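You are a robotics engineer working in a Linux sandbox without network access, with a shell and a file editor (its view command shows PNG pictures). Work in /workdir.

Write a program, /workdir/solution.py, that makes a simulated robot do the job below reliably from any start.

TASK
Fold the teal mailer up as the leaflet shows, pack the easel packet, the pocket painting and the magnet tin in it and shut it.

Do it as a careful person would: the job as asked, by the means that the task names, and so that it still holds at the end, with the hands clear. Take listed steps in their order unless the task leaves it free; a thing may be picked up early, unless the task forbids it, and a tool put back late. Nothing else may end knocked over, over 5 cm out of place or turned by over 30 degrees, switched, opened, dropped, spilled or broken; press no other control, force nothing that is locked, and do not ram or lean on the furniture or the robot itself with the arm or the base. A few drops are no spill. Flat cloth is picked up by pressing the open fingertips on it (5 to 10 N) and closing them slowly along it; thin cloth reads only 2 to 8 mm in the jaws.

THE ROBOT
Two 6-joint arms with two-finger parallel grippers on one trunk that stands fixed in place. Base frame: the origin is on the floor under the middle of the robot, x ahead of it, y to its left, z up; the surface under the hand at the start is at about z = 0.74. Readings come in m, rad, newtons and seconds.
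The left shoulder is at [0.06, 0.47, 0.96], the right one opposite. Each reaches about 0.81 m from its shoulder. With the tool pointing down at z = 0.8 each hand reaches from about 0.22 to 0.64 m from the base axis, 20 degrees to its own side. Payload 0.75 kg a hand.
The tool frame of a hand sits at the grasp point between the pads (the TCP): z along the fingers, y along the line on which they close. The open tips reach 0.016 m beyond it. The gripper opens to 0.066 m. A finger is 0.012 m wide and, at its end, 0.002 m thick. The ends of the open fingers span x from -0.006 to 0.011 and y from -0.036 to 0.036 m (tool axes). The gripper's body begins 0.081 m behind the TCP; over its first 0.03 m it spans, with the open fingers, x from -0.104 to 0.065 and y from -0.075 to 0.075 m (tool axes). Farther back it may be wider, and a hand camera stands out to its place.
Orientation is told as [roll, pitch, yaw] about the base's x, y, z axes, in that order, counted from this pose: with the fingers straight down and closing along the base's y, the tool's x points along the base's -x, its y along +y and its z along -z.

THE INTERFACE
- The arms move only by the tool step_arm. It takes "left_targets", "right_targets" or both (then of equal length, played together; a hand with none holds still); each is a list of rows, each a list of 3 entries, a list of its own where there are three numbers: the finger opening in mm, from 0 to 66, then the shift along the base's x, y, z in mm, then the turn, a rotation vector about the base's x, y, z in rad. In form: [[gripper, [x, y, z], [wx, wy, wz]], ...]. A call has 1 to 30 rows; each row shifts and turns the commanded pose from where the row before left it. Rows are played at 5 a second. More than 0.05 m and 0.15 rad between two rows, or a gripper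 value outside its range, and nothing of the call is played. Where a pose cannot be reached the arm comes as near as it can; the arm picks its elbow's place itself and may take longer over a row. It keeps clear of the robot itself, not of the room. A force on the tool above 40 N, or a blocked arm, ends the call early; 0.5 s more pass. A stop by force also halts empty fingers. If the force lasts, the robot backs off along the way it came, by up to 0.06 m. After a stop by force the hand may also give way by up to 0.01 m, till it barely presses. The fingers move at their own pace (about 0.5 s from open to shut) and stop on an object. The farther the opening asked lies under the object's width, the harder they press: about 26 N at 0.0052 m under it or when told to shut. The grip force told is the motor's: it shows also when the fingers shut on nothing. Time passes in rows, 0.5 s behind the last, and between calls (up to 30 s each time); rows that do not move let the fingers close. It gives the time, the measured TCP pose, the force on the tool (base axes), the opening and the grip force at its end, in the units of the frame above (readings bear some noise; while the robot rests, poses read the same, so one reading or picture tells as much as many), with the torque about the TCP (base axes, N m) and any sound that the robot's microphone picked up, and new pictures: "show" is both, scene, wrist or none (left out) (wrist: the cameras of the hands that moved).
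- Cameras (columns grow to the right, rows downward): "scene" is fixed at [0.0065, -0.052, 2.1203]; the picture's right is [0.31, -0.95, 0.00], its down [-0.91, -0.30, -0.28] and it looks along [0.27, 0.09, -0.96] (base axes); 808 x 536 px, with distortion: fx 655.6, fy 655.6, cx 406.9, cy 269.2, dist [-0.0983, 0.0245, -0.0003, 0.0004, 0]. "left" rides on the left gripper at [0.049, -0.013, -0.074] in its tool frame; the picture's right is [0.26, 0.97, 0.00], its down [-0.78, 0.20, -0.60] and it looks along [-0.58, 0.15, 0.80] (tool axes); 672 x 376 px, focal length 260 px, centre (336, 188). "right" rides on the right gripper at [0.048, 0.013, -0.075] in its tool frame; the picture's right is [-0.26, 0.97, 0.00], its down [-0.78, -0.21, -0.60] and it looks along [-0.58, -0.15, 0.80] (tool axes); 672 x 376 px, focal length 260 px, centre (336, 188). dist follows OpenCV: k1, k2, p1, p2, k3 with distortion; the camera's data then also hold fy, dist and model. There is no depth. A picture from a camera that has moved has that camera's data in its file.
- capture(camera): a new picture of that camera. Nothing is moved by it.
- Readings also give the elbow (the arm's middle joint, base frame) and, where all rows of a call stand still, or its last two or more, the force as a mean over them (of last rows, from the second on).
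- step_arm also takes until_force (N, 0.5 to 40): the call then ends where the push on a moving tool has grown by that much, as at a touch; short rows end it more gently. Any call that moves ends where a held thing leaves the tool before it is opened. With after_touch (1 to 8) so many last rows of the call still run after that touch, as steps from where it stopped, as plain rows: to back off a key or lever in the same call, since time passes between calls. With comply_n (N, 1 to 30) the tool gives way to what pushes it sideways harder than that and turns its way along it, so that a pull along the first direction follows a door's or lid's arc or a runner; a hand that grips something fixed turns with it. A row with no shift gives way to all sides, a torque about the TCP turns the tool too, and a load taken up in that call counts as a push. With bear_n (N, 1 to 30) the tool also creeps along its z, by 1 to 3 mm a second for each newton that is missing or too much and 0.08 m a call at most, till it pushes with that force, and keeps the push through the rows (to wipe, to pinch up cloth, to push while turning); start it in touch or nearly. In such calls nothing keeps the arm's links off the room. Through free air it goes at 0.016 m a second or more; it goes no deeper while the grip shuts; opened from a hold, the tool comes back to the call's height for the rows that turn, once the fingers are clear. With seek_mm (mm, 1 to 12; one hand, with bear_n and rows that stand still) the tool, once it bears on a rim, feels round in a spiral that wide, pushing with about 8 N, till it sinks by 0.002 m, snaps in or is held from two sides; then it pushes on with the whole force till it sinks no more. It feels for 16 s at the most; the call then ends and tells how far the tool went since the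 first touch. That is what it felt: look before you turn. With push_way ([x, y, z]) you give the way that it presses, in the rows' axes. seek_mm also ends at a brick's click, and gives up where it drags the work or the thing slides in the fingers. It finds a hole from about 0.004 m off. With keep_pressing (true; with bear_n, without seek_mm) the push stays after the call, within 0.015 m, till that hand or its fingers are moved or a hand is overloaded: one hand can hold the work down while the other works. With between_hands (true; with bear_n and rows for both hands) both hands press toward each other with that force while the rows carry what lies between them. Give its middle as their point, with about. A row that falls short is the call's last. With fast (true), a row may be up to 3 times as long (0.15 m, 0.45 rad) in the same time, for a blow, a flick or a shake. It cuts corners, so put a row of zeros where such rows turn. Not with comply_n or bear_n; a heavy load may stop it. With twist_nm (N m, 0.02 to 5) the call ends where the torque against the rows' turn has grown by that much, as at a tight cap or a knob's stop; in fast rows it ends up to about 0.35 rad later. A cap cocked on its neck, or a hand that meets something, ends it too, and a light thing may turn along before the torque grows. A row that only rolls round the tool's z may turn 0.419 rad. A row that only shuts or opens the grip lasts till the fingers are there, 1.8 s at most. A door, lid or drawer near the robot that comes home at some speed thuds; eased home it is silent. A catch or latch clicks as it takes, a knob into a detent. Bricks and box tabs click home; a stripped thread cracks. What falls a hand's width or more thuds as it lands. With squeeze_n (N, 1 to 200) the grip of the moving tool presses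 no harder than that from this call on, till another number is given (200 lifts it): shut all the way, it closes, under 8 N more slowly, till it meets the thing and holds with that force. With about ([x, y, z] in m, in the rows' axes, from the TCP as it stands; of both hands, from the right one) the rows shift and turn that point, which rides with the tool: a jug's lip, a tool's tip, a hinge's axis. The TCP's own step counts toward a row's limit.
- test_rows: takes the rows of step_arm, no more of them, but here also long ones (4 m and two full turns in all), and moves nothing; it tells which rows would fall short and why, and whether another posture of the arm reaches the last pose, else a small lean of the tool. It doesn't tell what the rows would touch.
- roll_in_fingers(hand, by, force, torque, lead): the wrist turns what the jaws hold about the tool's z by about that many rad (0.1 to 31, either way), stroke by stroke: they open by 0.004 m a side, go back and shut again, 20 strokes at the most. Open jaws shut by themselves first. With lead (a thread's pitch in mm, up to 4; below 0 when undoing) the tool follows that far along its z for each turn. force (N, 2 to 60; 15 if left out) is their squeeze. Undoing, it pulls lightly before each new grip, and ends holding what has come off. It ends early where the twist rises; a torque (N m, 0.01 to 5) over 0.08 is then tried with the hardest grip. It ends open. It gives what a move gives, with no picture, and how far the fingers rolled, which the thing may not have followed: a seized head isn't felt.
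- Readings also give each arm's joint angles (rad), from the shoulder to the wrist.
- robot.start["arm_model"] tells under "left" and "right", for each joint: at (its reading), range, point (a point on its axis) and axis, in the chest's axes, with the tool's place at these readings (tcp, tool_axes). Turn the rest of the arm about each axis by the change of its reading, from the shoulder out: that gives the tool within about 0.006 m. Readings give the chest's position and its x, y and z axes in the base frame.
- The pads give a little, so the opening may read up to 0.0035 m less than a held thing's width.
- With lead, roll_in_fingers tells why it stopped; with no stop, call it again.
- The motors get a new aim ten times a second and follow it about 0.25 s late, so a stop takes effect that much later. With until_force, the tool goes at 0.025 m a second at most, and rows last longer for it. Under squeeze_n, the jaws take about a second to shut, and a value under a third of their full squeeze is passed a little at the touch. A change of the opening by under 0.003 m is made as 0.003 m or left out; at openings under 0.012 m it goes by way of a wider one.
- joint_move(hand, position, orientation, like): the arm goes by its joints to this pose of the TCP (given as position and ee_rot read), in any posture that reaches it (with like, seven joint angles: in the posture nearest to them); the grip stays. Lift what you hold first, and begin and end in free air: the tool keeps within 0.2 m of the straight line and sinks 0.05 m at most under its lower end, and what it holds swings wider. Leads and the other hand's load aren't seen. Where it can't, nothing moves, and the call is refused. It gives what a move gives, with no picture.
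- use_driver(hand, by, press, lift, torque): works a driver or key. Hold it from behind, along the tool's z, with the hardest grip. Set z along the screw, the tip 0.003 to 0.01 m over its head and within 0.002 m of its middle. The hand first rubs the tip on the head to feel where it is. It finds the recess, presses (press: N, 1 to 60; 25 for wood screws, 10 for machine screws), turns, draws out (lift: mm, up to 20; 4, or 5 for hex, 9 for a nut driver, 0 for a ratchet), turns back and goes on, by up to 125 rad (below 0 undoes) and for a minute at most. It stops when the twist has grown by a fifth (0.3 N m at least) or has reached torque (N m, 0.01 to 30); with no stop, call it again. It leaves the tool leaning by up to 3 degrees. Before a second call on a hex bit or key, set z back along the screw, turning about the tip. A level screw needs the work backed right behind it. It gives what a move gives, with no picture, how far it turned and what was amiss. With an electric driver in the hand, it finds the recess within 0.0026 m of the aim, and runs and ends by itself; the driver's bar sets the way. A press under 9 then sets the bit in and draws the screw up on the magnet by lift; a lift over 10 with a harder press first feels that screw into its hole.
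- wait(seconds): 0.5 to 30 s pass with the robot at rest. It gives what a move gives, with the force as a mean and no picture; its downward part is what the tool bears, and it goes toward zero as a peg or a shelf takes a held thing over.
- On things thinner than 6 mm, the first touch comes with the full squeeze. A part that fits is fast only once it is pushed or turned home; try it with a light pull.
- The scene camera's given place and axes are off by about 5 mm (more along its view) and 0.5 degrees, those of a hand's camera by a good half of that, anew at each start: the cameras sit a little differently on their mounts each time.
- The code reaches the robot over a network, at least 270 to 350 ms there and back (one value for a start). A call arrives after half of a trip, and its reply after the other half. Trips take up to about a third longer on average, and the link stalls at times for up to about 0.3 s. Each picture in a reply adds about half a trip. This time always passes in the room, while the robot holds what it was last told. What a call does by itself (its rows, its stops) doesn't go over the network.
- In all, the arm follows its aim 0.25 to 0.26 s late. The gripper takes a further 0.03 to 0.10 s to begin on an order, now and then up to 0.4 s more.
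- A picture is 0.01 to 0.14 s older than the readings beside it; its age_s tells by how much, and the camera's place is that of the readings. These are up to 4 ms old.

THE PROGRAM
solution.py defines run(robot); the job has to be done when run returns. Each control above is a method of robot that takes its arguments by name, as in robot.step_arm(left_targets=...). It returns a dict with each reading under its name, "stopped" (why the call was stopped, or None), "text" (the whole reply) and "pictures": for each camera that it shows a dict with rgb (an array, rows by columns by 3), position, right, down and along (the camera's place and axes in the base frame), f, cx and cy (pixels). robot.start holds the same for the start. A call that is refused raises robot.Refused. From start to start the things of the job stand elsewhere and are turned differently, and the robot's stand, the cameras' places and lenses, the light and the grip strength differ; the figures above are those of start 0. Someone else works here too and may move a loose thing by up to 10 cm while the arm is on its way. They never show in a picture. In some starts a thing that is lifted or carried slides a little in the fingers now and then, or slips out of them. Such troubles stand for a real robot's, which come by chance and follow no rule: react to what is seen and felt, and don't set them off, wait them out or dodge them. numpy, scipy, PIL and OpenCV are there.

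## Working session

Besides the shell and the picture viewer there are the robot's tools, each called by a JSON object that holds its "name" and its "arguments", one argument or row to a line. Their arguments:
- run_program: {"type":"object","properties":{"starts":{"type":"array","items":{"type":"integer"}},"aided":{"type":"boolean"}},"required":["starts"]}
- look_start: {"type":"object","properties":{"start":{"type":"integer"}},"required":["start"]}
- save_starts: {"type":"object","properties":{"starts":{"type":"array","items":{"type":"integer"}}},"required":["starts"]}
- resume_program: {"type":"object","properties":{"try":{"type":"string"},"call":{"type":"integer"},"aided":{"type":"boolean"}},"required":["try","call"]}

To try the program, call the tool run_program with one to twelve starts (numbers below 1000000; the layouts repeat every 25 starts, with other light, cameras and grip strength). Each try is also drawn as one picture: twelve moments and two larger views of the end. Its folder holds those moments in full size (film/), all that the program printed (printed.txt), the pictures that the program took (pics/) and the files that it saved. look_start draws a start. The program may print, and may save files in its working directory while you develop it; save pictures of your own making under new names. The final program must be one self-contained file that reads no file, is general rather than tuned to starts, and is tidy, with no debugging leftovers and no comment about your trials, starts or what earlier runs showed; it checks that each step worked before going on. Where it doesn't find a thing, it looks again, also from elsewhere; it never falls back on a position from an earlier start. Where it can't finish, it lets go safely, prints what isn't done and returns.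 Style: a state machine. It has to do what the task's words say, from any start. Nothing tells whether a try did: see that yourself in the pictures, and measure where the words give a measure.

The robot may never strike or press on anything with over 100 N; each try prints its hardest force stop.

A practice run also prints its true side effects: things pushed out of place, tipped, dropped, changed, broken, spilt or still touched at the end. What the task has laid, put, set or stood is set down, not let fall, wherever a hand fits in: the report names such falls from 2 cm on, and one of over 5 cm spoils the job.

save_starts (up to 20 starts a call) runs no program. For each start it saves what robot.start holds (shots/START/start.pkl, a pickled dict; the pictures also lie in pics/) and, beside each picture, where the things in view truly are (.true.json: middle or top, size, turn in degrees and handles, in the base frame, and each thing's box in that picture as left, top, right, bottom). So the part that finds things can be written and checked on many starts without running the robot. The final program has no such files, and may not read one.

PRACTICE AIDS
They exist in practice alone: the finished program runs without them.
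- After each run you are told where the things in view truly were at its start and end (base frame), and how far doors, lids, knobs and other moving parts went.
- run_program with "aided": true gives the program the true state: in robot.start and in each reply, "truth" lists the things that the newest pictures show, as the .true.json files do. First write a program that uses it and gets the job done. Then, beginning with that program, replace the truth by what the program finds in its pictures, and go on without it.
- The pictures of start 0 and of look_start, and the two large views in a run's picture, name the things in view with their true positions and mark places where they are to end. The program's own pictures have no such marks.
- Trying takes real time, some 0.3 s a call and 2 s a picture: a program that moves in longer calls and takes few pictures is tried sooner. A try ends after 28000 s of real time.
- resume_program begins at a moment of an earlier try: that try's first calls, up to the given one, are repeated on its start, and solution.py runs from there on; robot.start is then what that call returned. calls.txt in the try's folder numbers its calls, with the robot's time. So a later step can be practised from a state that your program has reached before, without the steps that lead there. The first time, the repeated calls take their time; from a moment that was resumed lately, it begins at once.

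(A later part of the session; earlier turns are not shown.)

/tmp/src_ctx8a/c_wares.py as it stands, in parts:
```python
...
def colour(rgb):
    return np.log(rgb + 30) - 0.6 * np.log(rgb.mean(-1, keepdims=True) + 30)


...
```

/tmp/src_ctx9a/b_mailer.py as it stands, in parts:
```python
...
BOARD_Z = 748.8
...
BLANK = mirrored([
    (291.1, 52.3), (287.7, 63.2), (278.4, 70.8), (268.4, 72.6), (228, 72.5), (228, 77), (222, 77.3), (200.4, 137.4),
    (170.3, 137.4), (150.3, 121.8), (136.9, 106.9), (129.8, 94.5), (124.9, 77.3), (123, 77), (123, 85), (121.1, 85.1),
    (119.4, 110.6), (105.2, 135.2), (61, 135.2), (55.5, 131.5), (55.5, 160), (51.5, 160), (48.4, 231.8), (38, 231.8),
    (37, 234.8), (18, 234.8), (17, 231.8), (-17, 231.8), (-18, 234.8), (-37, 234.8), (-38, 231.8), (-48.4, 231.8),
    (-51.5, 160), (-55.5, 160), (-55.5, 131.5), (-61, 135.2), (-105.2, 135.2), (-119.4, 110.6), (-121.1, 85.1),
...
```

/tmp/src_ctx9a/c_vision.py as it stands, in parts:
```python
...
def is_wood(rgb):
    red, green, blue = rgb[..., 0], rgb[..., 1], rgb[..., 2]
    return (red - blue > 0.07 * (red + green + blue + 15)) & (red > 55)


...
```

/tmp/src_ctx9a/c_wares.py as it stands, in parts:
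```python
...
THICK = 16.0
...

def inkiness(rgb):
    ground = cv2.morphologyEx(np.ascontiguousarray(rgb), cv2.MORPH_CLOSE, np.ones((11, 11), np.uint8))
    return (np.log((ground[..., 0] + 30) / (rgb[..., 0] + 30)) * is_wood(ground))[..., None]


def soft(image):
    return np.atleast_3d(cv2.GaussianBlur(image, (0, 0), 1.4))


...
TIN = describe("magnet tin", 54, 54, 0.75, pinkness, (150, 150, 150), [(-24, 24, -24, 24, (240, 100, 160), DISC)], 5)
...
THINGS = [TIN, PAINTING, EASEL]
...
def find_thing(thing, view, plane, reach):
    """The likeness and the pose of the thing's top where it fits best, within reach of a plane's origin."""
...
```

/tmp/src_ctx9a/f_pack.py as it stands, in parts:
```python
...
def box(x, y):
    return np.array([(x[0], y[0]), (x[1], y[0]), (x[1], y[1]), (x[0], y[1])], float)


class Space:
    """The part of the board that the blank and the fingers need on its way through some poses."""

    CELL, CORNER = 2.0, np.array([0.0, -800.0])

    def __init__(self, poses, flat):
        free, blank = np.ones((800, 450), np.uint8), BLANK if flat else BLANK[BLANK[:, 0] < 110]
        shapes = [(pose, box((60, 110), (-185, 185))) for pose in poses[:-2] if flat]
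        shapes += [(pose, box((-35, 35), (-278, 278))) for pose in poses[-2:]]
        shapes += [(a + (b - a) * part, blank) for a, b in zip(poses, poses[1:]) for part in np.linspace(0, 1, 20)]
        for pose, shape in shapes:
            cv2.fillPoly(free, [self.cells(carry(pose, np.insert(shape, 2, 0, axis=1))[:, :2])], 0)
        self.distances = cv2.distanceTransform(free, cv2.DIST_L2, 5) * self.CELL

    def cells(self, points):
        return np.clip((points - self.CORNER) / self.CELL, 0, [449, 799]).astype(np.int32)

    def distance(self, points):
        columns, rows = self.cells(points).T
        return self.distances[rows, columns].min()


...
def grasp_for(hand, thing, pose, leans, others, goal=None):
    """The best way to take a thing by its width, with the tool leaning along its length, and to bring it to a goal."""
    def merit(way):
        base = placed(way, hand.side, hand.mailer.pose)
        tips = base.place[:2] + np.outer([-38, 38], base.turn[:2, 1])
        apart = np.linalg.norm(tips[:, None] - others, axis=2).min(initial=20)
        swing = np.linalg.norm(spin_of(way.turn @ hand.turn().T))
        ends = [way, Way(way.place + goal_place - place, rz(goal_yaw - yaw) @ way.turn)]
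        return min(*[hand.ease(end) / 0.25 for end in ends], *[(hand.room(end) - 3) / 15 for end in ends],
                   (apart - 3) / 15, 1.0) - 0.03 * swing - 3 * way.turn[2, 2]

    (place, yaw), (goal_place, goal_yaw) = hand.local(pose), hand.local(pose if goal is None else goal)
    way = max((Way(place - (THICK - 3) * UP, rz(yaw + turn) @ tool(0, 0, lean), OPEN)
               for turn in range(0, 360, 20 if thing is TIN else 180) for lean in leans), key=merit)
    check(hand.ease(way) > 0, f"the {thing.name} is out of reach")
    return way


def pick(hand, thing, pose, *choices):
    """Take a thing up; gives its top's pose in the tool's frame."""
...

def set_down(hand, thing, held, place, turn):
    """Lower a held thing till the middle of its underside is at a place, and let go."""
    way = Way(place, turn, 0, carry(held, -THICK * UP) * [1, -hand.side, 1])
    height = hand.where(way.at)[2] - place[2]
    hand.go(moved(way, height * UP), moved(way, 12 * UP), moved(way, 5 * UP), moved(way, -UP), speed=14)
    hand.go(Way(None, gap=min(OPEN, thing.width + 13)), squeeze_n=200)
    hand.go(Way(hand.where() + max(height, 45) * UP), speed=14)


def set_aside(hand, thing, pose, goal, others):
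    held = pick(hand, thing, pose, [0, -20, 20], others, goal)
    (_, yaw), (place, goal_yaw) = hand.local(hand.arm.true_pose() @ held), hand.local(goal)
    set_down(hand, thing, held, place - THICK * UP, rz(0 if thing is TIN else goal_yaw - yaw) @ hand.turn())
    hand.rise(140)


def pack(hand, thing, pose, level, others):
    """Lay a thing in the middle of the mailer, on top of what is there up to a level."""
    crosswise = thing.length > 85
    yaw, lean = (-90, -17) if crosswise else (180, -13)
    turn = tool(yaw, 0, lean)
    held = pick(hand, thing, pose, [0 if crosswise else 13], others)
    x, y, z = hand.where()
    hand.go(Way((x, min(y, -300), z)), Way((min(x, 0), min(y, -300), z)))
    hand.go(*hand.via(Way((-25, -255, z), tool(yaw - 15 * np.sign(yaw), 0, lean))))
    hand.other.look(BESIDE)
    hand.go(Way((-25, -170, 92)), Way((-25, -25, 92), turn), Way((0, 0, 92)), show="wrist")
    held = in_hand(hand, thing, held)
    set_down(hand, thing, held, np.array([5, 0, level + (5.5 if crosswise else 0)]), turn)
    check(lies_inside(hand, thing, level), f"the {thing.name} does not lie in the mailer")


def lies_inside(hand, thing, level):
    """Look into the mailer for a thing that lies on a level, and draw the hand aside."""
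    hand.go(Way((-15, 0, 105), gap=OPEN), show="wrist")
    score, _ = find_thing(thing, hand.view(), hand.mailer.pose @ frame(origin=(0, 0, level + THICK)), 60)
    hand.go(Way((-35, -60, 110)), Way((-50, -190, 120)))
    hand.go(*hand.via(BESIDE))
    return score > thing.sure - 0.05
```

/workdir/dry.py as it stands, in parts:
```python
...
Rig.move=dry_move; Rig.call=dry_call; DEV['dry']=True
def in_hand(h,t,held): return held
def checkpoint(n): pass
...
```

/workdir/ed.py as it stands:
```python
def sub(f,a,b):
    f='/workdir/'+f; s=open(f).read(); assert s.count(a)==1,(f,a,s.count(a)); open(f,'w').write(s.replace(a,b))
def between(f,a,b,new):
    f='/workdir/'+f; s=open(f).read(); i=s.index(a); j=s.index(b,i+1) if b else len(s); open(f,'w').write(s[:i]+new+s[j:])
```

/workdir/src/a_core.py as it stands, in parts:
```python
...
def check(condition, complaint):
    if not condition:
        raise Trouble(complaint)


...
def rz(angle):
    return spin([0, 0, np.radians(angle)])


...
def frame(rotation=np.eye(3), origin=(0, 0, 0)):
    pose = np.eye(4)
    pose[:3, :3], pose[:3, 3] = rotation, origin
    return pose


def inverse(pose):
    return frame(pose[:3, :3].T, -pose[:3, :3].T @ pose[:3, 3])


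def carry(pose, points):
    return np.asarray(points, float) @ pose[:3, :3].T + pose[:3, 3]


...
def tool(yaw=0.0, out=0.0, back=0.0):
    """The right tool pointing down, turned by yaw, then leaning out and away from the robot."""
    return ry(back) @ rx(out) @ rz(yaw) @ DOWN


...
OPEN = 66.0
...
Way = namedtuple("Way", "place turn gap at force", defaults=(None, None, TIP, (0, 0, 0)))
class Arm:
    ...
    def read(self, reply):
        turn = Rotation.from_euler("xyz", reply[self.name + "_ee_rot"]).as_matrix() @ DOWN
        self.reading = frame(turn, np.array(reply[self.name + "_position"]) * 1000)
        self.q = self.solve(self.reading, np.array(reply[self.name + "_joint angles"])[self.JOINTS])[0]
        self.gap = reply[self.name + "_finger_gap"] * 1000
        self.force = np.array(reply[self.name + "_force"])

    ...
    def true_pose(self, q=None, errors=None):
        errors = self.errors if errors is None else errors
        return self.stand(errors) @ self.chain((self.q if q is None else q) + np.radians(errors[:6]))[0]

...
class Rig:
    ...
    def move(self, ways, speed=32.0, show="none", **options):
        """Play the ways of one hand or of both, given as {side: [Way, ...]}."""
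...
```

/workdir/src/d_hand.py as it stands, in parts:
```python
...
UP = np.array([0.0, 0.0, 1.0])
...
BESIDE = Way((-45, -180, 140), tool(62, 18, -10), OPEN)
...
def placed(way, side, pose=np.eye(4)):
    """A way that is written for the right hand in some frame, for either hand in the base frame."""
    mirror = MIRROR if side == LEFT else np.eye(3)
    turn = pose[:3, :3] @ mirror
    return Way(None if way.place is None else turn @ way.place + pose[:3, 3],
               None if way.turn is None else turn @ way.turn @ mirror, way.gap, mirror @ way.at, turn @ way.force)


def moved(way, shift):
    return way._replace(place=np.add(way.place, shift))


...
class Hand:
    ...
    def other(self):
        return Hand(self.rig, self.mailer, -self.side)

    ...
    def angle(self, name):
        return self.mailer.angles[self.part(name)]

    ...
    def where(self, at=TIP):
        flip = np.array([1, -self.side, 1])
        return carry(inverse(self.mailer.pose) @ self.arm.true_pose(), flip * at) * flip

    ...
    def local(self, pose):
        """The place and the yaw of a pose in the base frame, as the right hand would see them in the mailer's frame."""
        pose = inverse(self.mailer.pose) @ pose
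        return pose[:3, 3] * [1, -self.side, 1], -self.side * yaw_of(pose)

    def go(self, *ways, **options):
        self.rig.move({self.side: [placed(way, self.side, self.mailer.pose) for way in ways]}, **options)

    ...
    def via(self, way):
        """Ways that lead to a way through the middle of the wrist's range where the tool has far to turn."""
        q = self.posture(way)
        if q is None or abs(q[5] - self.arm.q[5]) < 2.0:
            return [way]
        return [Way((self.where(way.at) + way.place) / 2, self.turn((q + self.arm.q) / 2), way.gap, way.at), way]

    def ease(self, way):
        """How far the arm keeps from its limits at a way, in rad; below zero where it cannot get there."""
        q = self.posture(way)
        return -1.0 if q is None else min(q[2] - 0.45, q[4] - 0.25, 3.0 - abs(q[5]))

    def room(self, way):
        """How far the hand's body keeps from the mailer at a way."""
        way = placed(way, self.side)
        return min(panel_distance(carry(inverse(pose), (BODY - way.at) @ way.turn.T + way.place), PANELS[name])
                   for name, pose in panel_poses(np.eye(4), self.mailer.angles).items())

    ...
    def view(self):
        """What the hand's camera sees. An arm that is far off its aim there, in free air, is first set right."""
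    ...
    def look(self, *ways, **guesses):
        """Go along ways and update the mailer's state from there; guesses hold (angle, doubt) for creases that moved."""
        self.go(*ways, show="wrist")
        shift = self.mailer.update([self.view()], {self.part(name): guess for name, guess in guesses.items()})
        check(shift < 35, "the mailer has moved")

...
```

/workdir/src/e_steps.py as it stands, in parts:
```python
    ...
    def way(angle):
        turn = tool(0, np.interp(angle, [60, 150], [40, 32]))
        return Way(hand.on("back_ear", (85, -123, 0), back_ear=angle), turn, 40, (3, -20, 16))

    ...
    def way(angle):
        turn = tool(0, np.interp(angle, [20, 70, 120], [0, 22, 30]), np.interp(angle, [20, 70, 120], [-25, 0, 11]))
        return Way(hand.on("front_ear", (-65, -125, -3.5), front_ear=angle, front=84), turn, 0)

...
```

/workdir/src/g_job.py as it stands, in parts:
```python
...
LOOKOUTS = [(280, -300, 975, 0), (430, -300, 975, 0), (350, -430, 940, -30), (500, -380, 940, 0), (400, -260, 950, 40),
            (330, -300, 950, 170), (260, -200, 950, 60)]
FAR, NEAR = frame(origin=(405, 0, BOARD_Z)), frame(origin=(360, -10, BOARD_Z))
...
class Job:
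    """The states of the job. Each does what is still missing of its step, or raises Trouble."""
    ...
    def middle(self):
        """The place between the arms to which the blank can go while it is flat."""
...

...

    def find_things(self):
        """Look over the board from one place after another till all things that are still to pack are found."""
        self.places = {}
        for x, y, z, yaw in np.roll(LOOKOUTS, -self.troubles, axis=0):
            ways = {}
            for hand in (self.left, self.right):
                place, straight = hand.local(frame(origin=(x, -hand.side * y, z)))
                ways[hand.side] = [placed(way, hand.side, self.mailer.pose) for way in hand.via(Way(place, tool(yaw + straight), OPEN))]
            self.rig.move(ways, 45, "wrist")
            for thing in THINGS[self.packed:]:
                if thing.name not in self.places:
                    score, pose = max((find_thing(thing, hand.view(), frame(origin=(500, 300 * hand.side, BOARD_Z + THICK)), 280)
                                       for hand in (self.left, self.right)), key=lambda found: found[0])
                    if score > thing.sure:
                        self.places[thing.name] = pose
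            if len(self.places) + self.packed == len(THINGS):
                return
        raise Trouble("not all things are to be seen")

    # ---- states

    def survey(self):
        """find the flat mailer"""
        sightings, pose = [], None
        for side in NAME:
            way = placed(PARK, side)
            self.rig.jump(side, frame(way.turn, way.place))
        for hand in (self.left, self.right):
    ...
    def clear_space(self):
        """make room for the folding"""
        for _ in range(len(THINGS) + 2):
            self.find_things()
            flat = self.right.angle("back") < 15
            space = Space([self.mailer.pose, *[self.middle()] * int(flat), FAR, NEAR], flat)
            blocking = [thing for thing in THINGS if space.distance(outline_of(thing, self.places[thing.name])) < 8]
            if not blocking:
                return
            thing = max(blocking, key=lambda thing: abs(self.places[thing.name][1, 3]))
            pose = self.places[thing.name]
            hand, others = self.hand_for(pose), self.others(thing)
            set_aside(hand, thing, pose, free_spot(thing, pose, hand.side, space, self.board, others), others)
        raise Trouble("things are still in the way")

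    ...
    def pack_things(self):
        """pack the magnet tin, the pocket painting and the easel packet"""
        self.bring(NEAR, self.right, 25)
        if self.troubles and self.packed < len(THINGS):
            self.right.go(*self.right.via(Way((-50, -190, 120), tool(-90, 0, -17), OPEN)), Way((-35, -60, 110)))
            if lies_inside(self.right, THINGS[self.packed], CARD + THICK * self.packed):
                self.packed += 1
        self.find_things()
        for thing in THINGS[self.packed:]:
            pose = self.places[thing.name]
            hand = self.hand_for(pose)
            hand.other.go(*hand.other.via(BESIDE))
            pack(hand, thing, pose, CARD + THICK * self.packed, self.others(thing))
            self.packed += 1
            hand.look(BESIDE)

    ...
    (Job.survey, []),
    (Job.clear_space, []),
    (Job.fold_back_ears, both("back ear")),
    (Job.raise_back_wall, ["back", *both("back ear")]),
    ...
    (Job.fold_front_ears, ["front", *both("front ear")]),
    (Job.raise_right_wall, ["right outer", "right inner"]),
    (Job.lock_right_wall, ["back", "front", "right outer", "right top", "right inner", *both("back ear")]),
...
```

```bash
cd /workdir && python - <<'EOF'
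exec(open('/workdir/ed.py').read())
f='src/c_wares.py'
between(f,"def inkiness","def soft",'''def inkiness(rgb):
    """Dark print on the colour of wood, and that colour."""
    ground = cv2.morphologyEx(np.ascontiguousarray(rgb), cv2.MORPH_CLOSE, np.ones((11, 11), np.uint8))
    wood = is_wood(ground).astype(np.float32)
    return np.dstack([np.log((ground[..., 0] + 30) / (rgb[..., 0] + 30)) * wood, 0.6 * wood])


''')
f='src/f_pack.py'
between(f,"class Space:","    def cells",'''class Space:
    """Where things may lie: within easy reach of the arms, and outside of some shapes, each given with its pose."""

    CELL, CORNER, REACH = 2.0, np.array([0.0, -800.0]), 590

    def __init__(self, arms, shapes):
        free = np.zeros((800, 450), np.uint8)
        for arm in arms:
            cv2.circle(free, self.cells(arm.points[1, :2]).tolist(), int(self.REACH / self.CELL), 1, -1)
        for pose, shape in shapes:
            cv2.fillPoly(free, [self.cells(carry(pose, np.insert(shape, 2, 0, axis=1))[:, :2])], 0)
        self.distances = cv2.distanceTransform(free, cv2.DIST_L2, 5) * self.CELL

''')
sub(f,'''    """The best way to take a thing by its width, with the tool leaning along its length, and to bring it to a goal."""''',
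 '''    """The best way to take a thing by its width, with one of some leans of the tool, and to bring it to a goal."""''')
sub(f,"        ends = [way, Way(way.place","        ends = [way, moved(way, 70 * UP), Way(way.place")
sub(f,'''        return min(*[hand.ease(end) / 0.25 for end in ends], *[(hand.room(end) - 3) / 15 for end in ends],
                   (apart - 3) / 15, 1.0) - 0.03 * swing - 3 * way.turn[2, 2]''',
'''        margin = min(*[hand.ease(end) / 0.25 for end in ends], *[(hand.room(end) - 3) / 15 for end in ends], (apart - 3) / 15, 1.0)
        return margin - 0.03 * swing - 3 * way.turn[2, 2] - 3 * abs(way.turn[2, 1])''')
sub(f,'''rz(yaw + turn) @ tool(0, 0, lean), OPEN)
               for turn in range(0, 360, 20 if thing is TIN else 180)''','''rz(yaw + turn) @ tool(0, *lean), OPEN)
               for turn in range(0, 360, 24 if thing is TIN else 180)''')
sub(f,"pick(hand, thing, pose, [0, -20, 20], others, goal)","pick(hand, thing, pose, [(out, back) for out in (0, -9, 9) for back in (0, -20, 20, -33, 33)], others, goal)")
sub(f,"[0 if crosswise else 13]","[(0, 0 if crosswise else 13)]")
between(f,"def in_hand","def set_down",'''def find_sunk(thing, view, plane, reach, depths):
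    """Like find_thing, for a thing that may have sunk below the plane by one of some depths."""
    found = {depth: find_thing(thing, view, plane @ frame(origin=-depth * UP), reach) for depth in depths}
    return found[max(depths, key=lambda depth: found[depth][0] - 0.04 * (depth > 0))]


def in_hand(hand, thing, held):
    """Check that a thing is still in the jaws, and see where."""
    check(abs(hand.arm.gap - thing.width + 1) < 5, f"the {thing.name} is not in the jaws")
    score, seen = find_sunk(thing, hand.view(), hand.arm.true_pose() @ held, 30, (0, 6, 11))
    return inverse(hand.arm.true_pose()) @ seen if score > thing.sure - 0.05 else held


''')
sub(f,'''    hand.go(Way((-25, -170, 92)), Way((-25, -25, 92), turn), Way((0, 0, 92)), show="wrist")
    held = in_hand(hand, thing, held)
''','''    hand.go(Way((-25, -175, 106)), Way((-25, -25, 106), turn), Way((0, 0, 92)), show="wrist")
    held = in_hand(hand, thing, held)
    hand.other.look(BESIDE)
''')
sub(f,"score, _ = find_thing(thing, hand.view(), hand.mailer.pose @ frame(origin=(0, 0, level + THICK)), 60)",
 "score, _ = find_sunk(thing, hand.view(), hand.mailer.pose @ frame(origin=(0, 0, level + THICK)), 60, np.arange(0, level, THICK))")
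f='src/g_job.py'
between(f,"    def find_things","    # ---- states",'''    def space(self):
        """Where things are not in the way of the mailer and of the fingers at work on it."""
        poses, outline, shapes = [self.mailer.pose, NEAR], box((-75, 85), (-180, 180)), []
        if "back" not in self.mailer.locked:
            poses, outline = [self.mailer.pose, FAR, NEAR], BLANK[BLANK[:, 0] < 110]
            shapes += [(pose, box((-35, 35), (-278, 278))) for pose in (FAR, NEAR)]
        if self.right.angle("back") < 15:
            poses, outline = [self.mailer.pose, self.middle(), FAR, NEAR], BLANK
            shapes += [(pose, box((60, 110), (-185, 185))) for pose in poses[:2]]
        shapes += [(a + (b - a) * part, outline) for a, b in zip(poses, poses[1:]) for part in np.linspace(0, 1, 20)]
        return Space(self.rig.arms.values(), shapes)

    def find_things(self):
        """Look over the board from one place after another till all things that are still to pack are seen well."""
        things = THINGS[self.packed:]
        self.places, best = {}, {thing.name: thing.sure for thing in things}
        for x, y, z, yaw in np.roll(LOOKOUTS, -self.troubles, axis=0):
            sought = [thing for thing in things if best[thing.name] < thing.sure + 0.04]
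            if not sought:
                break
            ways = {}
            for hand in (self.left, self.right):
                place, straight = hand.local(frame(origin=(x, 0.6 * self.board[1, 3] - hand.side * y, z)))
                ways[hand.side] = [placed(way, hand.side, self.mailer.pose) for way in hand.via(Way(place, tool(yaw + straight), OPEN))]
            self.rig.move(ways, 45, "wrist")
            for hand in (self.left, self.right):
                for thing in sought:
                    score, pose = find_thing(thing, hand.view(), frame(origin=(460, 280 * hand.side, BOARD_Z + THICK)), 290)
                    if score > best[thing.name]:
                        best[thing.name], self.places[thing.name] = score, pose
        check(len(self.places) == len(things), "not all things are to be seen")

''')
sub(f,'''        """make room for the folding"""
        for _ in range(len(THINGS) + 2):
            self.find_things()
            flat = self.right.angle("back") < 15
            space = Space([self.mailer.pose, *[self.middle()] * int(flat), FAR, NEAR], flat)
            blocking = [thing for thing in THINGS if''','''        """make room for the work"""
        for _ in range(len(THINGS) + 2):
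            self.find_things()
            space = self.space()
            blocking = [thing for thing in THINGS[self.packed:] if''')
sub(f,'''                self.packed += 1
        self.find_things()
''','''                self.packed += 1
        self.clear_space()
''')
sub(f,'''    (Job.raise_right_wall,''','''    (Job.clear_space, []),
    (Job.raise_right_wall,''')
EOF
sed -n 60,120p dev.py; python build.py e.py; (python dry.py 16 20 5 > /tmp/d1.txt &  python dry.py 12 24 3 > /tmp/d2.txt; wait); grep -h "ASIDE\|Trouble\|UNDONE\|####\|Error" /tmp/d1.txt /tmp/d2.txt
```

```text
def wait(t): DEV['job'].rig.call('wait',seconds=t)
def _wrap(i,f):
    def g(job):
        if not job.troubles: checkpoint(f's{i}')
        print('--',f.__name__); f(job)
    g.__doc__=f.__doc__; return g
STATES=[(_wrap(i,f),c) for i,(f,c) in enumerate(STATES)]
def run(robot):
    if STATE is None: job=Job(robot)
    else:
        st=pickle.loads(zlib.decompress(base64.b64decode(STATE))); job=Job.__new__(Job); job.__dict__.update(dict(board=frame(origin=(413,-17,BOARD_Z)),places={},packed=0,troubles=0)); job.__dict__.update(st['job']); DEV['n']=st['n']
        job.mailer=Mailer()
        for k in job.mailer.__dict__: job.mailer.__dict__[k]=job.__dict__.pop(k,job.mailer.__dict__[k])
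        job.rig=Rig.__new__(Rig); job.rig.robot=robot; job.rig.reply=robot.start; job.rig.arms={}; job.rig.clicks=st.get('clicks',0)
        for k,d in st['arms'].items():
            job.rig.arms[k]=Arm.__new__(Arm); job.rig.arms[k].__dict__.update(d)
        job.left,job.right=(Hand(job.rig,job.mailer,s) for s in (LEFT,RIGHT))
    DEV['job']=job
    try: experiment(job,job.left,job.right)
    except Exception: print('CRASH',*[f'{f.name}:{f.line[:60]}' for f in traceback.extract_tb(sys.exc_info()[2])[-5:]],repr(sys.exc_info()[1]),sep='\n')
    if not DEV.get('dry'):
        checkpoint('end'); pickle.dump(DEV['log'],open('log.pkl','wb')); print(' '*2600+'.')
def truth(name):
    if DEV.get("dry"): return 50
    for t in DEV['job'].rig.reply.get('truth',[]):
        if SH.get(t['name'][12:])==name: return t['now']
#### layout 16 (329,125) .
ASIDE easel (388,-221) 141 -> (530,-230) 141 .
UNDONE []
#### layout 20 (278,-93) .
ASIDE easel (430,-305) -86 -> (440,-350) -86 .
ASIDE pocke (436,213) -9 -> (520,230) -9 .
ASIDE magne (500,120) -119 -> (280,290) -119 .
UNDONE []
#### layout 5 (327,72) .
ASIDE easel (444,-104) 6 -> (530,-260) 6 .
UNDONE []
#### layout 12 (336,-90) .
ASIDE easel (495,-293) 173 -> (520,-290) 173 .
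ASIDE pocke (376,207) 61 -> (520,210) 61 .
ASIDE magne (503,89) -89 -> (280,290) -89 .
UNDONE []
#### layout 24 (328,115) .
ASIDE easel (486,-139) 136 -> (530,-220) 136 .
UNDONE []
#### layout 3 (328,42) .
ASIDE magne (430,292) 68 -> (490,290) 68 .
ASIDE easel (493,-237) 29 -> (520,-250) 29 .
UNDONE []
```

{"name": "run_program", "arguments": {
  "starts": [3,24,19,20,16,10,25,34,36,38,39,40],
  "aided": true
}}

```text
start 3: the program ran to its end; ended at 1187 s after 426 calls; force stops 0; side effects: none; picture: runs/058_start3/film.png
truly, at the start (base frame, m): teal mailer middle [0.328, 0.042, 0.75], turned -89.0 degrees; easel packet middle [0.493, -0.237, 0.757], turned 29.0 degrees; teal mailer inside top [0.332, 0.042, 0.752], turned -89.0 degrees; pocket painting middle [0.434, 0.395, 0.757], turned -113.0 degrees; magnet tin middle [0.43, 0.292, 0.757], turned 68.0 degrees; teal mailer right outer wall middle [0.329, -0.081, 0.75], turned to 0.0 degrees (shut 90.0, open 0.0); teal mailer right wall top middle [0.329, -0.119, 0.75], turned to -0.0 degrees (shut 90.0, open 0.0); teal mailer right back ear middle [0.416, -0.066, 0.75], turned to 0.0 degrees (shut 90.0, open 0.0); teal mailer right inner wall middle [0.33, -0.156, 0.75], turned to -0.0 degrees (shut 90.0, open 0.0); teal mailer left inner wall middle [0.326, 0.24, 0.75], turned to -0.0 degrees (shut 90.0, open 0.0); teal mailer right front ear middle [0.242, -0.068, 0.75], turned to -0.0 degrees (shut 90.0, open 0.0); teal mailer left wall top middle [0.326, 0.203, 0.75], turned to -0.0 degrees (shut 90.0, open 0.0); teal mailer left back ear middle [0.414, 0.151, 0.75], turned to 0.0 degrees (shut 90.0, open 0.0); teal mailer back wall middle [0.416, 0.042, 0.75], turned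 to -0.0 degrees (shut 90.0, open 0.0); teal mailer left outer wall middle [0.327, 0.165, 0.75], turned to 0.0 degrees (shut 90.0, open 0.0); packing board middle [0.408, 0.042, 0.744], turned -89.0 degrees
truly, at the end (base frame, m): teal mailer left wall top middle [0.367, 0.082, 0.819], turned to 92.9 degrees (shut 90.0, open 0.0); teal mailer right wall top middle [0.374, -0.088, 0.82], turned to 87.9 degrees (shut 90.0, open 0.0); teal mailer left lid wing middle [0.369, 0.075, 0.792], turned to 89.1 degrees (shut 90.0, open 0.0); teal mailer left outer wall middle [0.367, 0.086, 0.785], turned to 89.6 degrees (shut 90.0, open 0.0); teal mailer right lid wing middle [0.376, -0.08, 0.792], turned to 89.2 degrees (shut 90.0, open 0.0); teal mailer right outer wall middle [0.374, -0.091, 0.785], turned to 89.6 degrees (shut 90.0, open 0.0); teal mailer left inner wall middle [0.368, 0.079, 0.785], turned to 86.5 degrees (shut 90.0, open 0.0); teal mailer right inner wall middle [0.374, -0.084, 0.786], turned to 91.5 degrees (shut 90.0, open 0.0); teal mailer lid middle [0.371, -0.003, 0.817], turned to 91.5 degrees (shut 90.0, open 0.0); teal mailer front wall middle [0.316, -0.005, 0.785], turned to 89.3 degrees (shut 90.0, open 0.0); teal mailer tuck flap middle [0.319, -0.005, 0.784], turned to 88.1 degrees (shut 90.0, open 0.0); teal mailer back wall middle [0.424, -0.001, 0.785], turned to 91.0 degrees (shut 90.0, open 0.0); packing board middle [0.409, 0.042, 0.744], turned -89.0 degrees
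truly, parts that move: teal mailer right outer wall turns from 90 (shut) to 0 (open) degrees: 0 at the start, 0 to 90.5 on the way, 89.6 at the end; teal mailer right wall top turns from 90 (shut) to 0 (open) degrees: -0 at the start, -0.1 to 97.9 on the way, 87.9 at the end; teal mailer right back ear turns from 90 (shut) to 0 (open) degrees: 0 at the start, 0 to 155.8 on the way, 89.5 at the end; teal mailer right inner wall turns from 90 (shut) to 0 (open) degrees: -0 at the start, -0 to 108.8 on the way, 91.5 at the end; teal mailer left inner wall turns from 90 (shut) to 0 (open) degrees: -0 at the start, -0 to 105 on the way, 86.5 at the end; teal mailer right front ear turns from 90 (shut) to 0 (open) degrees: -0 at the start, -24.2 to 166.8 on the way, 89.5 at the end; teal mailer left wall top turns from 90 (shut) to 0 (open) degrees: -0 at the start, -0.2 to 98.1 on the way, 92.9 at the end; teal mailer left back ear turns from 90 (shut) to 0 (open) degrees: 0 at the start, 0 to 155.1 on the way, 89.5 at the end
                                                                                                                                                                                                                                                                                                                                                                                                                                                                                                                                                                                                                                                                                                                                                                                                                                                                                                                                                                                                                                                                                                                                                                                                                                                                                                                                                                                                                 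                                                                                                                                                                                                                                                                                                                                                                                                                                                                                                                                                                                                                                                                                                                                                                                                                                                                                                                                                                                                                                                                                                                                                                                 .

start 24: the program ran to its end; ended at 1149 s after 407 calls; force stops 0; side effects: none; picture: runs/058_start24/film.png
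truly, at the start (base frame, m): teal mailer middle [0.328, 0.115, 0.75], turned -89.0 degrees; easel packet middle [0.486, -0.139, 0.757], turned 136.0 degrees; teal mailer inside top [0.332, 0.115, 0.752], turned -89.0 degrees; pocket painting middle [0.539, 0.453, 0.757], turned -149.0 degrees; magnet tin middle [0.389, 0.446, 0.757], turned 73.0 degrees; teal mailer right outer wall middle [0.33, -0.008, 0.75], turned to 0.0 degrees (shut 90.0, open 0.0); teal mailer right wall top middle [0.331, -0.046, 0.75], turned to -0.0 degrees (shut 90.0, open 0.0); teal mailer right inner wall middle [0.331, -0.083, 0.75], turned to -0.0 degrees (shut 90.0, open 0.0); teal mailer right back ear middle [0.417, 0.008, 0.75], turned to 0.0 degrees (shut 90.0, open 0.0); teal mailer right front ear middle [0.243, 0.005, 0.75], turned to -0.0 degrees (shut 90.0, open 0.0); teal mailer back wall middle [0.417, 0.117, 0.75], turned to -0.0 degrees (shut 90.0, open 0.0); packing board middle [0.408, 0.116, 0.744], turned -89.0 degrees; teal mailer right lid wing middle [0.505, 0.015, 0.75], turned to 0.0 degrees (shut 90.0, open 0.0); teal mailer front wall middle [0.24, 0.113, 0.75], turned to 0.0 degrees (shut 90.0, open 0.0); teal mailer lid middle [0.504, 0.118, 0.75], turned to -0.0 degrees (shut 90.0, open 0.0); teal mailer left inner wall middle [0.325, 0.313, 0.75], turned to -0.0 degrees (shut 90.0, open 0.0)
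truly, at the end (base frame, m): teal mailer right wall top middle [0.387, -0.092, 0.82], turned to 89.0 degrees (shut 90.0, open 0.0); teal mailer left wall top middle [0.377, 0.078, 0.819], turned to 90.3 degrees (shut 90.0, open 0.0); teal mailer right outer wall middle [0.387, -0.095, 0.785], turned to 89.6 degrees (shut 90.0, open 0.0); teal mailer right lid wing middle [0.388, -0.08, 0.792], turned to 98.7 degrees (shut 90.0, open 0.0); teal mailer right inner wall middle [0.387, -0.088, 0.786], turned to 90.4 degrees (shut 90.0, open 0.0); teal mailer left lid wing middle [0.379, 0.07, 0.792], turned to 89.2 degrees (shut 90.0, open 0.0); teal mailer left outer wall middle [0.377, 0.081, 0.785], turned to 89.6 degrees (shut 90.0, open 0.0); teal mailer left inner wall middle [0.377, 0.074, 0.786], turned to 89.1 degrees (shut 90.0, open 0.0); teal mailer lid middle [0.382, -0.007, 0.817], turned to 91.5 degrees (shut 90.0, open 0.0); packing board middle [0.409, 0.116, 0.744], turned -89.0 degrees; teal mailer front wall middle [0.328, -0.01, 0.785], turned to 89.3 degrees (shut 90.0, open 0.0); teal mailer tuck flap middle [0.331, -0.01, 0.784], turned to 88.1 degrees (shut 90.0, open 0.0); teal mailer back wall middle [0.435, -0.004, 0.785], turned to 91.1 degrees (shut 90.0, open 0.0)
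truly, parts that move: teal mailer right outer wall turns from 90 (shut) to 0 (open) degrees: 0 at the start, 0 to 90.7 on the way, 89.6 at the end; teal mailer right wall top turns from 90 (shut) to 0 (open) degrees: -0 at the start, -0 to 97.4 on the way, 89 at the end; teal mailer right inner wall turns from 90 (shut) to 0 (open) degrees: -0 at the start, -0 to 107.8 on the way, 90.4 at the end; teal mailer right back ear turns from 90 (shut) to 0 (open) degrees: 0 at the start, 0 to 156.4 on the way, 89.5 at the end; teal mailer right front ear turns from 90 (shut) to 0 (open) degrees: -0 at the start, -19.9 to 162.1 on the way, 89.5 at the end; teal mailer back wall turns from 90 (shut) to 0 (open) degrees: -0 at the start, -0.1 to 91.1 on the way, 91.1 at the end; teal mailer right lid wing turns from 90 (shut) to 0 (open) degrees: 0 at the start, 0 to 166.4 on the way, 98.7 at the end; teal mailer front wall turns from 90 (shut) to 0 (open) degrees: 0 at the start, 0 to 143.8 on the way, 89.3 at the end
                                                                                                                                                                                                                                                                                                                                                                                                                                                                                                                                                                                                                                                                                                                                                                                                                                                                                                                                                                                                                                                                                                                                                                                                                                                                                                                                                                                                                             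                                                                                                                                                                                                                                                                                                                                                                                                                                                                                                                                                                                                                                                                                                                                                                                                                                                                                                                                                                                                                                                                                                                                                                     .

start 19: the program ran to its end; ended at 1140 s after 411 calls; force stops 0; side effects: none; picture: runs/058_start19/film.png
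truly, at the start (base frame, m): teal mailer middle [0.327, -0.049, 0.75], turned -90.0 degrees; easel packet middle [0.466, -0.268, 0.757], turned -116.0 degrees; teal mailer inside top [0.331, -0.049, 0.752], turned -90.0 degrees; pocket painting middle [0.393, 0.288, 0.757], turned -45.0 degrees; magnet tin middle [0.482, 0.27, 0.757], turned -4.0 degrees; teal mailer front wall middle [0.239, -0.048, 0.75], turned to 0.0 degrees (shut 90.0, open 0.0); teal mailer right front ear middle [0.24, -0.157, 0.75], turned to -0.0 degrees (shut 90.0, open 0.0); teal mailer right outer wall middle [0.327, -0.172, 0.75], turned to 0.0 degrees (shut 90.0, open 0.0); teal mailer left wall top middle [0.328, 0.112, 0.75], turned to -0.0 degrees (shut 90.0, open 0.0); teal mailer left front ear middle [0.241, 0.06, 0.75], turned to -0.0 degrees (shut 90.0, open 0.0); teal mailer left inner wall middle [0.328, 0.149, 0.75], turned to -0.0 degrees (shut 90.0, open 0.0); teal mailer left outer wall middle [0.328, 0.074, 0.75], turned to 0.0 degrees (shut 90.0, open 0.0); teal mailer right wall top middle [0.327, -0.21, 0.75], turned to -0.0 degrees (shut 90.0, open 0.0); teal mailer right back ear middle [0.414, -0.158, 0.75], turned to 0.0 degrees (shut 90.0, open 0.0); teal mailer back wall middle [0.416, -0.049, 0.75], turned to -0.0 degrees (shut 90.0, open 0.0); teal mailer right inner wall middle [0.326, -0.247, 0.75], turned to -0.0 degrees (shut 90.0, open 0.0)
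truly, at the end (base frame, m): teal mailer right wall top middle [0.39, -0.09, 0.82], turned to 87.7 degrees (shut 90.0, open 0.0); teal mailer left wall top middle [0.377, 0.08, 0.819], turned to 93.7 degrees (shut 90.0, open 0.0); teal mailer right lid wing middle [0.391, -0.082, 0.792], turned to 89.2 degrees (shut 90.0, open 0.0); teal mailer right outer wall middle [0.39, -0.094, 0.785], turned to 89.6 degrees (shut 90.0, open 0.0); teal mailer right inner wall middle [0.389, -0.087, 0.786], turned to 91.7 degrees (shut 90.0, open 0.0); teal mailer left lid wing middle [0.38, 0.072, 0.792], turned to 89.1 degrees (shut 90.0, open 0.0); teal mailer left outer wall middle [0.377, 0.083, 0.785], turned to 89.6 degrees (shut 90.0, open 0.0); teal mailer left inner wall middle [0.378, 0.076, 0.785], turned to 85.6 degrees (shut 90.0, open 0.0); teal mailer lid middle [0.384, -0.005, 0.817], turned to 91.5 degrees (shut 90.0, open 0.0); teal mailer front wall middle [0.329, -0.009, 0.785], turned to 89.3 degrees (shut 90.0, open 0.0); teal mailer tuck flap middle [0.332, -0.009, 0.784], turned to 88.2 degrees (shut 90.0, open 0.0); packing board middle [0.408, -0.049, 0.744], turned -90.0 degrees; teal mailer back wall middle [0.437, -0.002, 0.785], turned to 91.1 degrees (shut 90.0, open 0.0)
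truly, parts that move: teal mailer front wall turns from 90 (shut) to 0 (open) degrees: 0 at the start, 0 to 145.3 on the way, 89.3 at the end; teal mailer right front ear turns from 90 (shut) to 0 (open) degrees: -0 at the start, -24 to 166.4 on the way, 89.5 at the end; teal mailer right outer wall turns from 90 (shut) to 0 (open) degrees: 0 at the start, 0 to 90.6 on the way, 89.6 at the end; teal mailer left wall top turns from 90 (shut) to 0 (open) degrees: -0 at the start, -0 to 99.5 on the way, 93.7 at the end; teal mailer left front ear turns from 90 (shut) to 0 (open) degrees: -0 at the start, -24 to 164.2 on the way, 89.5 at the end; teal mailer left inner wall turns from 90 (shut) to 0 (open) degrees: -0 at the start, -0 to 105.5 on the way, 85.6 at the end; teal mailer left outer wall turns from 90 (shut) to 0 (open) degrees: 0 at the start, 0 to 90.4 on the way, 89.6 at the end; teal mailer right wall top turns from 90 (shut) to 0 (open) degrees: -0 at the start, -0 to 99.1 on the way, 87.7 at the end
                                                                                                                                                                                                                                                                                                                                                                                                                                                                                                                                                                                                                                                                                                                                                                                                                                                                                                                                                                                                                                                                                                                                                                                                                                                                                                                                                                                                                         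                                                                                                                                                                                                                                                                                                                                                                                                                                                                                                                                                                                                                                                                                                                                                                                                                                                                                                                                                                                                                                                                                                                                                                         .

start 20: the program ran to its end; ended at 1248 s after 449 calls; force stops 0; side effects: none; picture: runs/058_start20/film.png
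truly, at the start (base frame, m): teal mailer middle [0.278, -0.093, 0.75], turned -91.0 degrees; easel packet middle [0.43, -0.305, 0.757], turned -86.0 degrees; teal mailer inside top [0.282, -0.093, 0.752], turned -91.0 degrees; pocket painting middle [0.436, 0.213, 0.757], turned -9.0 degrees; magnet tin middle [0.5, 0.12, 0.757], turned -119.0 degrees; teal mailer left inner wall middle [0.282, 0.105, 0.75], turned to -0.0 degrees (shut 90.0, open 0.0); teal mailer left wall top middle [0.282, 0.068, 0.75], turned to -0.0 degrees (shut 90.0, open 0.0); teal mailer left outer wall middle [0.281, 0.03, 0.75], turned to 0.0 degrees (shut 90.0, open 0.0); teal mailer left back ear middle [0.367, 0.014, 0.75], turned to 0.0 degrees (shut 90.0, open 0.0); teal mailer back wall middle [0.367, -0.095, 0.75], turned to -0.0 degrees (shut 90.0, open 0.0); teal mailer right back ear middle [0.363, -0.203, 0.75], turned to 0.0 degrees (shut 90.0, open 0.0); teal mailer right outer wall middle [0.275, -0.216, 0.75], turned to 0.0 degrees (shut 90.0, open 0.0); packing board middle [0.358, -0.094, 0.744], turned -91.0 degrees; teal mailer left lid wing middle [0.455, 0.006, 0.75], turned to 0.0 degrees (shut 90.0, open 0.0); teal mailer left front ear middle [0.193, 0.018, 0.75], turned to -0.0 degrees (shut 90.0, open 0.0); teal mailer right wall top middle [0.275, -0.253, 0.75], turned to -0.0 degrees (shut 90.0, open 0.0)
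truly, at the end (base frame, m): teal mailer right wall top middle [0.384, -0.103, 0.82], turned to 85.7 degrees (shut 90.0, open 0.0); teal mailer left wall top middle [0.364, 0.066, 0.819], turned to 93.7 degrees (shut 90.0, open 0.0); teal mailer right outer wall middle [0.384, -0.106, 0.785], turned to 89.6 degrees (shut 90.0, open 0.0); teal mailer right lid wing middle [0.385, -0.095, 0.792], turned to 89.2 degrees (shut 90.0, open 0.0); teal mailer left lid wing middle [0.367, 0.059, 0.792], turned to 89.1 degrees (shut 90.0, open 0.0); teal mailer left outer wall middle [0.364, 0.069, 0.785], turned to 89.6 degrees (shut 90.0, open 0.0); teal mailer right inner wall middle [0.384, -0.099, 0.786], turned to 93.7 degrees (shut 90.0, open 0.0); teal mailer left inner wall middle [0.364, 0.062, 0.785], turned to 85.6 degrees (shut 90.0, open 0.0); teal mailer lid middle [0.374, -0.019, 0.817], turned to 91.5 degrees (shut 90.0, open 0.0); packing board middle [0.361, -0.094, 0.744], turned -91.0 degrees; teal mailer front wall middle [0.32, -0.025, 0.785], turned to 89.3 degrees (shut 90.0, open 0.0); teal mailer tuck flap middle [0.323, -0.025, 0.784], turned to 88.1 degrees (shut 90.0, open 0.0); teal mailer back wall middle [0.427, -0.012, 0.785], turned to 91.0 degrees (shut 90.0, open 0.0); mailer leaflet middle [0.726, -0.063, 0.873], turned -96.0 degrees
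truly, parts that move: teal mailer left inner wall turns from 90 (shut) to 0 (open) degrees: -0 at the start, -0 to 105.6 on the way, 85.6 at the end; teal mailer left wall top turns from 90 (shut) to 0 (open) degrees: -0 at the start, -0 to 98.1 on the way, 93.7 at the end; teal mailer left outer wall turns from 90 (shut) to 0 (open) degrees: 0 at the start, 0 to 90.5 on the way, 89.6 at the end; teal mailer left back ear turns from 90 (shut) to 0 (open) degrees: 0 at the start, 0 to 156.2 on the way, 89.5 at the end; teal mailer back wall turns from 90 (shut) to 0 (open) degrees: -0 at the start, -0.1 to 91.1 on the way, 91 at the end; teal mailer right back ear turns from 90 (shut) to 0 (open) degrees: 0 at the start, 0 to 158.7 on the way, 89.5 at the end; teal mailer right outer wall turns from 90 (shut) to 0 (open) degrees: 0 at the start, 0 to 90.5 on the way, 89.6 at the end; teal mailer left lid wing turns from 90 (shut) to 0 (open) degrees: 0 at the start, 0 to 150.3 on the way, 89.1 at the end
                                                                                                                                                                                                                                                                                                                                                                                                                                                                                                                                                                                                                                                                                                                                                                                                                                                                                                                                                                                                                                                                                                                                                                                                                                                                                                                                                                                                                                   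                                                                                                                                                                                                                                                                                                                                                                                                                                                                                                                                                                                                                                                                                                                                                                                                                                                                                                                                                                                                                                                                                                                                                               .

start 16: the program ran to its end; ended at 1155 s after 404 calls; force stops 0; side effects: none; picture: runs/058_start16/film.png
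truly, at the start (base frame, m): teal mailer middle [0.329, 0.125, 0.75], turned -90.0 degrees; easel packet middle [0.388, -0.221, 0.757], turned 141.0 degrees; teal mailer inside top [0.333, 0.125, 0.752], turned -90.0 degrees; pocket painting middle [0.5, 0.474, 0.757], turned -174.0 degrees; magnet tin middle [0.516, 0.315, 0.757], turned -138.0 degrees; teal mailer right outer wall middle [0.329, 0.001, 0.75], turned to 0.0 degrees (shut 90.0, open 0.0); teal mailer right wall top middle [0.329, -0.036, 0.75], turned to -0.0 degrees (shut 90.0, open 0.0); teal mailer right back ear middle [0.416, 0.016, 0.75], turned to 0.0 degrees (shut 90.0, open 0.0); teal mailer right inner wall middle [0.329, -0.074, 0.75], turned to -0.0 degrees (shut 90.0, open 0.0); teal mailer right front ear middle [0.242, 0.016, 0.75], turned to -0.0 degrees (shut 90.0, open 0.0); teal mailer back wall middle [0.417, 0.125, 0.75], turned to -0.0 degrees (shut 90.0, open 0.0); packing board middle [0.409, 0.125, 0.744], turned -90.0 degrees; teal mailer right lid wing middle [0.504, 0.022, 0.75], turned to 0.0 degrees (shut 90.0, open 0.0); teal mailer front wall middle [0.241, 0.124, 0.75], turned to 0.0 degrees (shut 90.0, open 0.0); teal mailer left wall top middle [0.329, 0.285, 0.75], turned to -0.0 degrees (shut 90.0, open 0.0); teal mailer left inner wall middle [0.329, 0.323, 0.75], turned to -0.0 degrees (shut 90.0, open 0.0)
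truly, at the end (base frame, m): teal mailer left wall top middle [0.354, 0.07, 0.819], turned to 93.1 degrees (shut 90.0, open 0.0); teal mailer right wall top middle [0.365, -0.1, 0.82], turned to 86.5 degrees (shut 90.0, open 0.0); teal mailer left lid wing middle [0.357, 0.062, 0.792], turned to 89.1 degrees (shut 90.0, open 0.0); teal mailer left outer wall middle [0.354, 0.073, 0.785], turned to 89.6 degrees (shut 90.0, open 0.0); teal mailer right outer wall middle [0.365, -0.104, 0.785], turned to 89.6 degrees (shut 90.0, open 0.0); teal mailer right lid wing middle [0.366, -0.092, 0.792], turned to 89.2 degrees (shut 90.0, open 0.0); teal mailer left inner wall middle [0.354, 0.066, 0.785], turned to 86.3 degrees (shut 90.0, open 0.0); teal mailer right inner wall middle [0.365, -0.097, 0.786], turned to 92.9 degrees (shut 90.0, open 0.0); teal mailer lid middle [0.36, -0.015, 0.817], turned to 91.5 degrees (shut 90.0, open 0.0); teal mailer front wall middle [0.305, -0.019, 0.785], turned to 89.3 degrees (shut 90.0, open 0.0); teal mailer tuck flap middle [0.308, -0.019, 0.784], turned to 88.1 degrees (shut 90.0, open 0.0); packing board middle [0.411, 0.124, 0.744], turned -90.0 degrees; teal mailer back wall middle [0.413, -0.012, 0.785], turned to 91.0 degrees (shut 90.0, open 0.0)
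truly, parts that move: teal mailer right outer wall turns from 90 (shut) to 0 (open) degrees: 0 at the start, 0 to 90.5 on the way, 89.6 at the end; teal mailer right wall top turns from 90 (shut) to 0 (open) degrees: -0 at the start, -0.3 to 98.6 on the way, 86.5 at the end; teal mailer right back ear turns from 90 (shut) to 0 (open) degrees: 0 at the start, 0 to 158.2 on the way, 89.5 at the end; teal mailer right inner wall turns from 90 (shut) to 0 (open) degrees: -0 at the start, -0 to 106.8 on the way, 92.9 at the end; teal mailer right front ear turns from 90 (shut) to 0 (open) degrees: -0 at the start, -25.1 to 164.9 on the way, 89.5 at the end; teal mailer back wall turns from 90 (shut) to 0 (open) degrees: -0 at the start, -0 to 91.1 on the way, 91 at the end; teal mailer right lid wing turns from 90 (shut) to 0 (open) degrees: 0 at the start, 0 to 146.8 on the way, 89.2 at the end; teal mailer front wall turns from 90 (shut) to 0 (open) degrees: 0 at the start, 0 to 145.7 on the way, 89.3 at the end
                                                                                                                                                                                                                                                                                                                                                                                                                                                                                                                                                                                                                                                                                                                                                                                                                                                                                                                                                                                                                                                                                                                                                                                                                                                                                                                                                                                                                             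                                                                                                                                                                                                                                                                                                                                                                                                                                                                                                                                                                                                                                                                                                                                                                                                                                                                                                                                                                                                                                                                                                                                                                     .

start 10: the program ran to its end; ended at 1125 s after 407 calls; force stops 0; side effects: none; picture: runs/058_start10/film.png
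truly, at the start (base frame, m): teal mailer middle [0.287, -0.002, 0.75], turned -89.0 degrees; easel packet middle [0.396, -0.345, 0.757], turned -47.0 degrees; teal mailer inside top [0.291, -0.001, 0.752], turned -89.0 degrees; pocket painting middle [0.358, 0.333, 0.757], turned 109.0 degrees; magnet tin middle [0.464, 0.336, 0.757], turned -164.0 degrees; teal mailer right outer wall middle [0.289, -0.125, 0.75], turned to 0.0 degrees (shut 90.0, open 0.0); teal mailer right back ear middle [0.376, -0.109, 0.75], turned to 0.0 degrees (shut 90.0, open 0.0); teal mailer right wall top middle [0.289, -0.162, 0.75], turned to -0.0 degrees (shut 90.0, open 0.0); teal mailer right inner wall middle [0.29, -0.2, 0.75], turned to -0.0 degrees (shut 90.0, open 0.0); teal mailer back wall middle [0.376, -0.001, 0.75], turned to -0.0 degrees (shut 90.0, open 0.0); teal mailer right front ear middle [0.202, -0.111, 0.75], turned to -0.0 degrees (shut 90.0, open 0.0); teal mailer right lid wing middle [0.464, -0.102, 0.75], turned to 0.0 degrees (shut 90.0, open 0.0); packing board middle [0.367, -0.001, 0.744], turned -89.0 degrees; teal mailer left inner wall middle [0.285, 0.197, 0.75], turned to -0.0 degrees (shut 90.0, open 0.0); teal mailer left wall top middle [0.286, 0.159, 0.75], turned to -0.0 degrees (shut 90.0, open 0.0); teal mailer front wall middle [0.199, -0.002, 0.75], turned to 0.0 degrees (shut 90.0, open 0.0)
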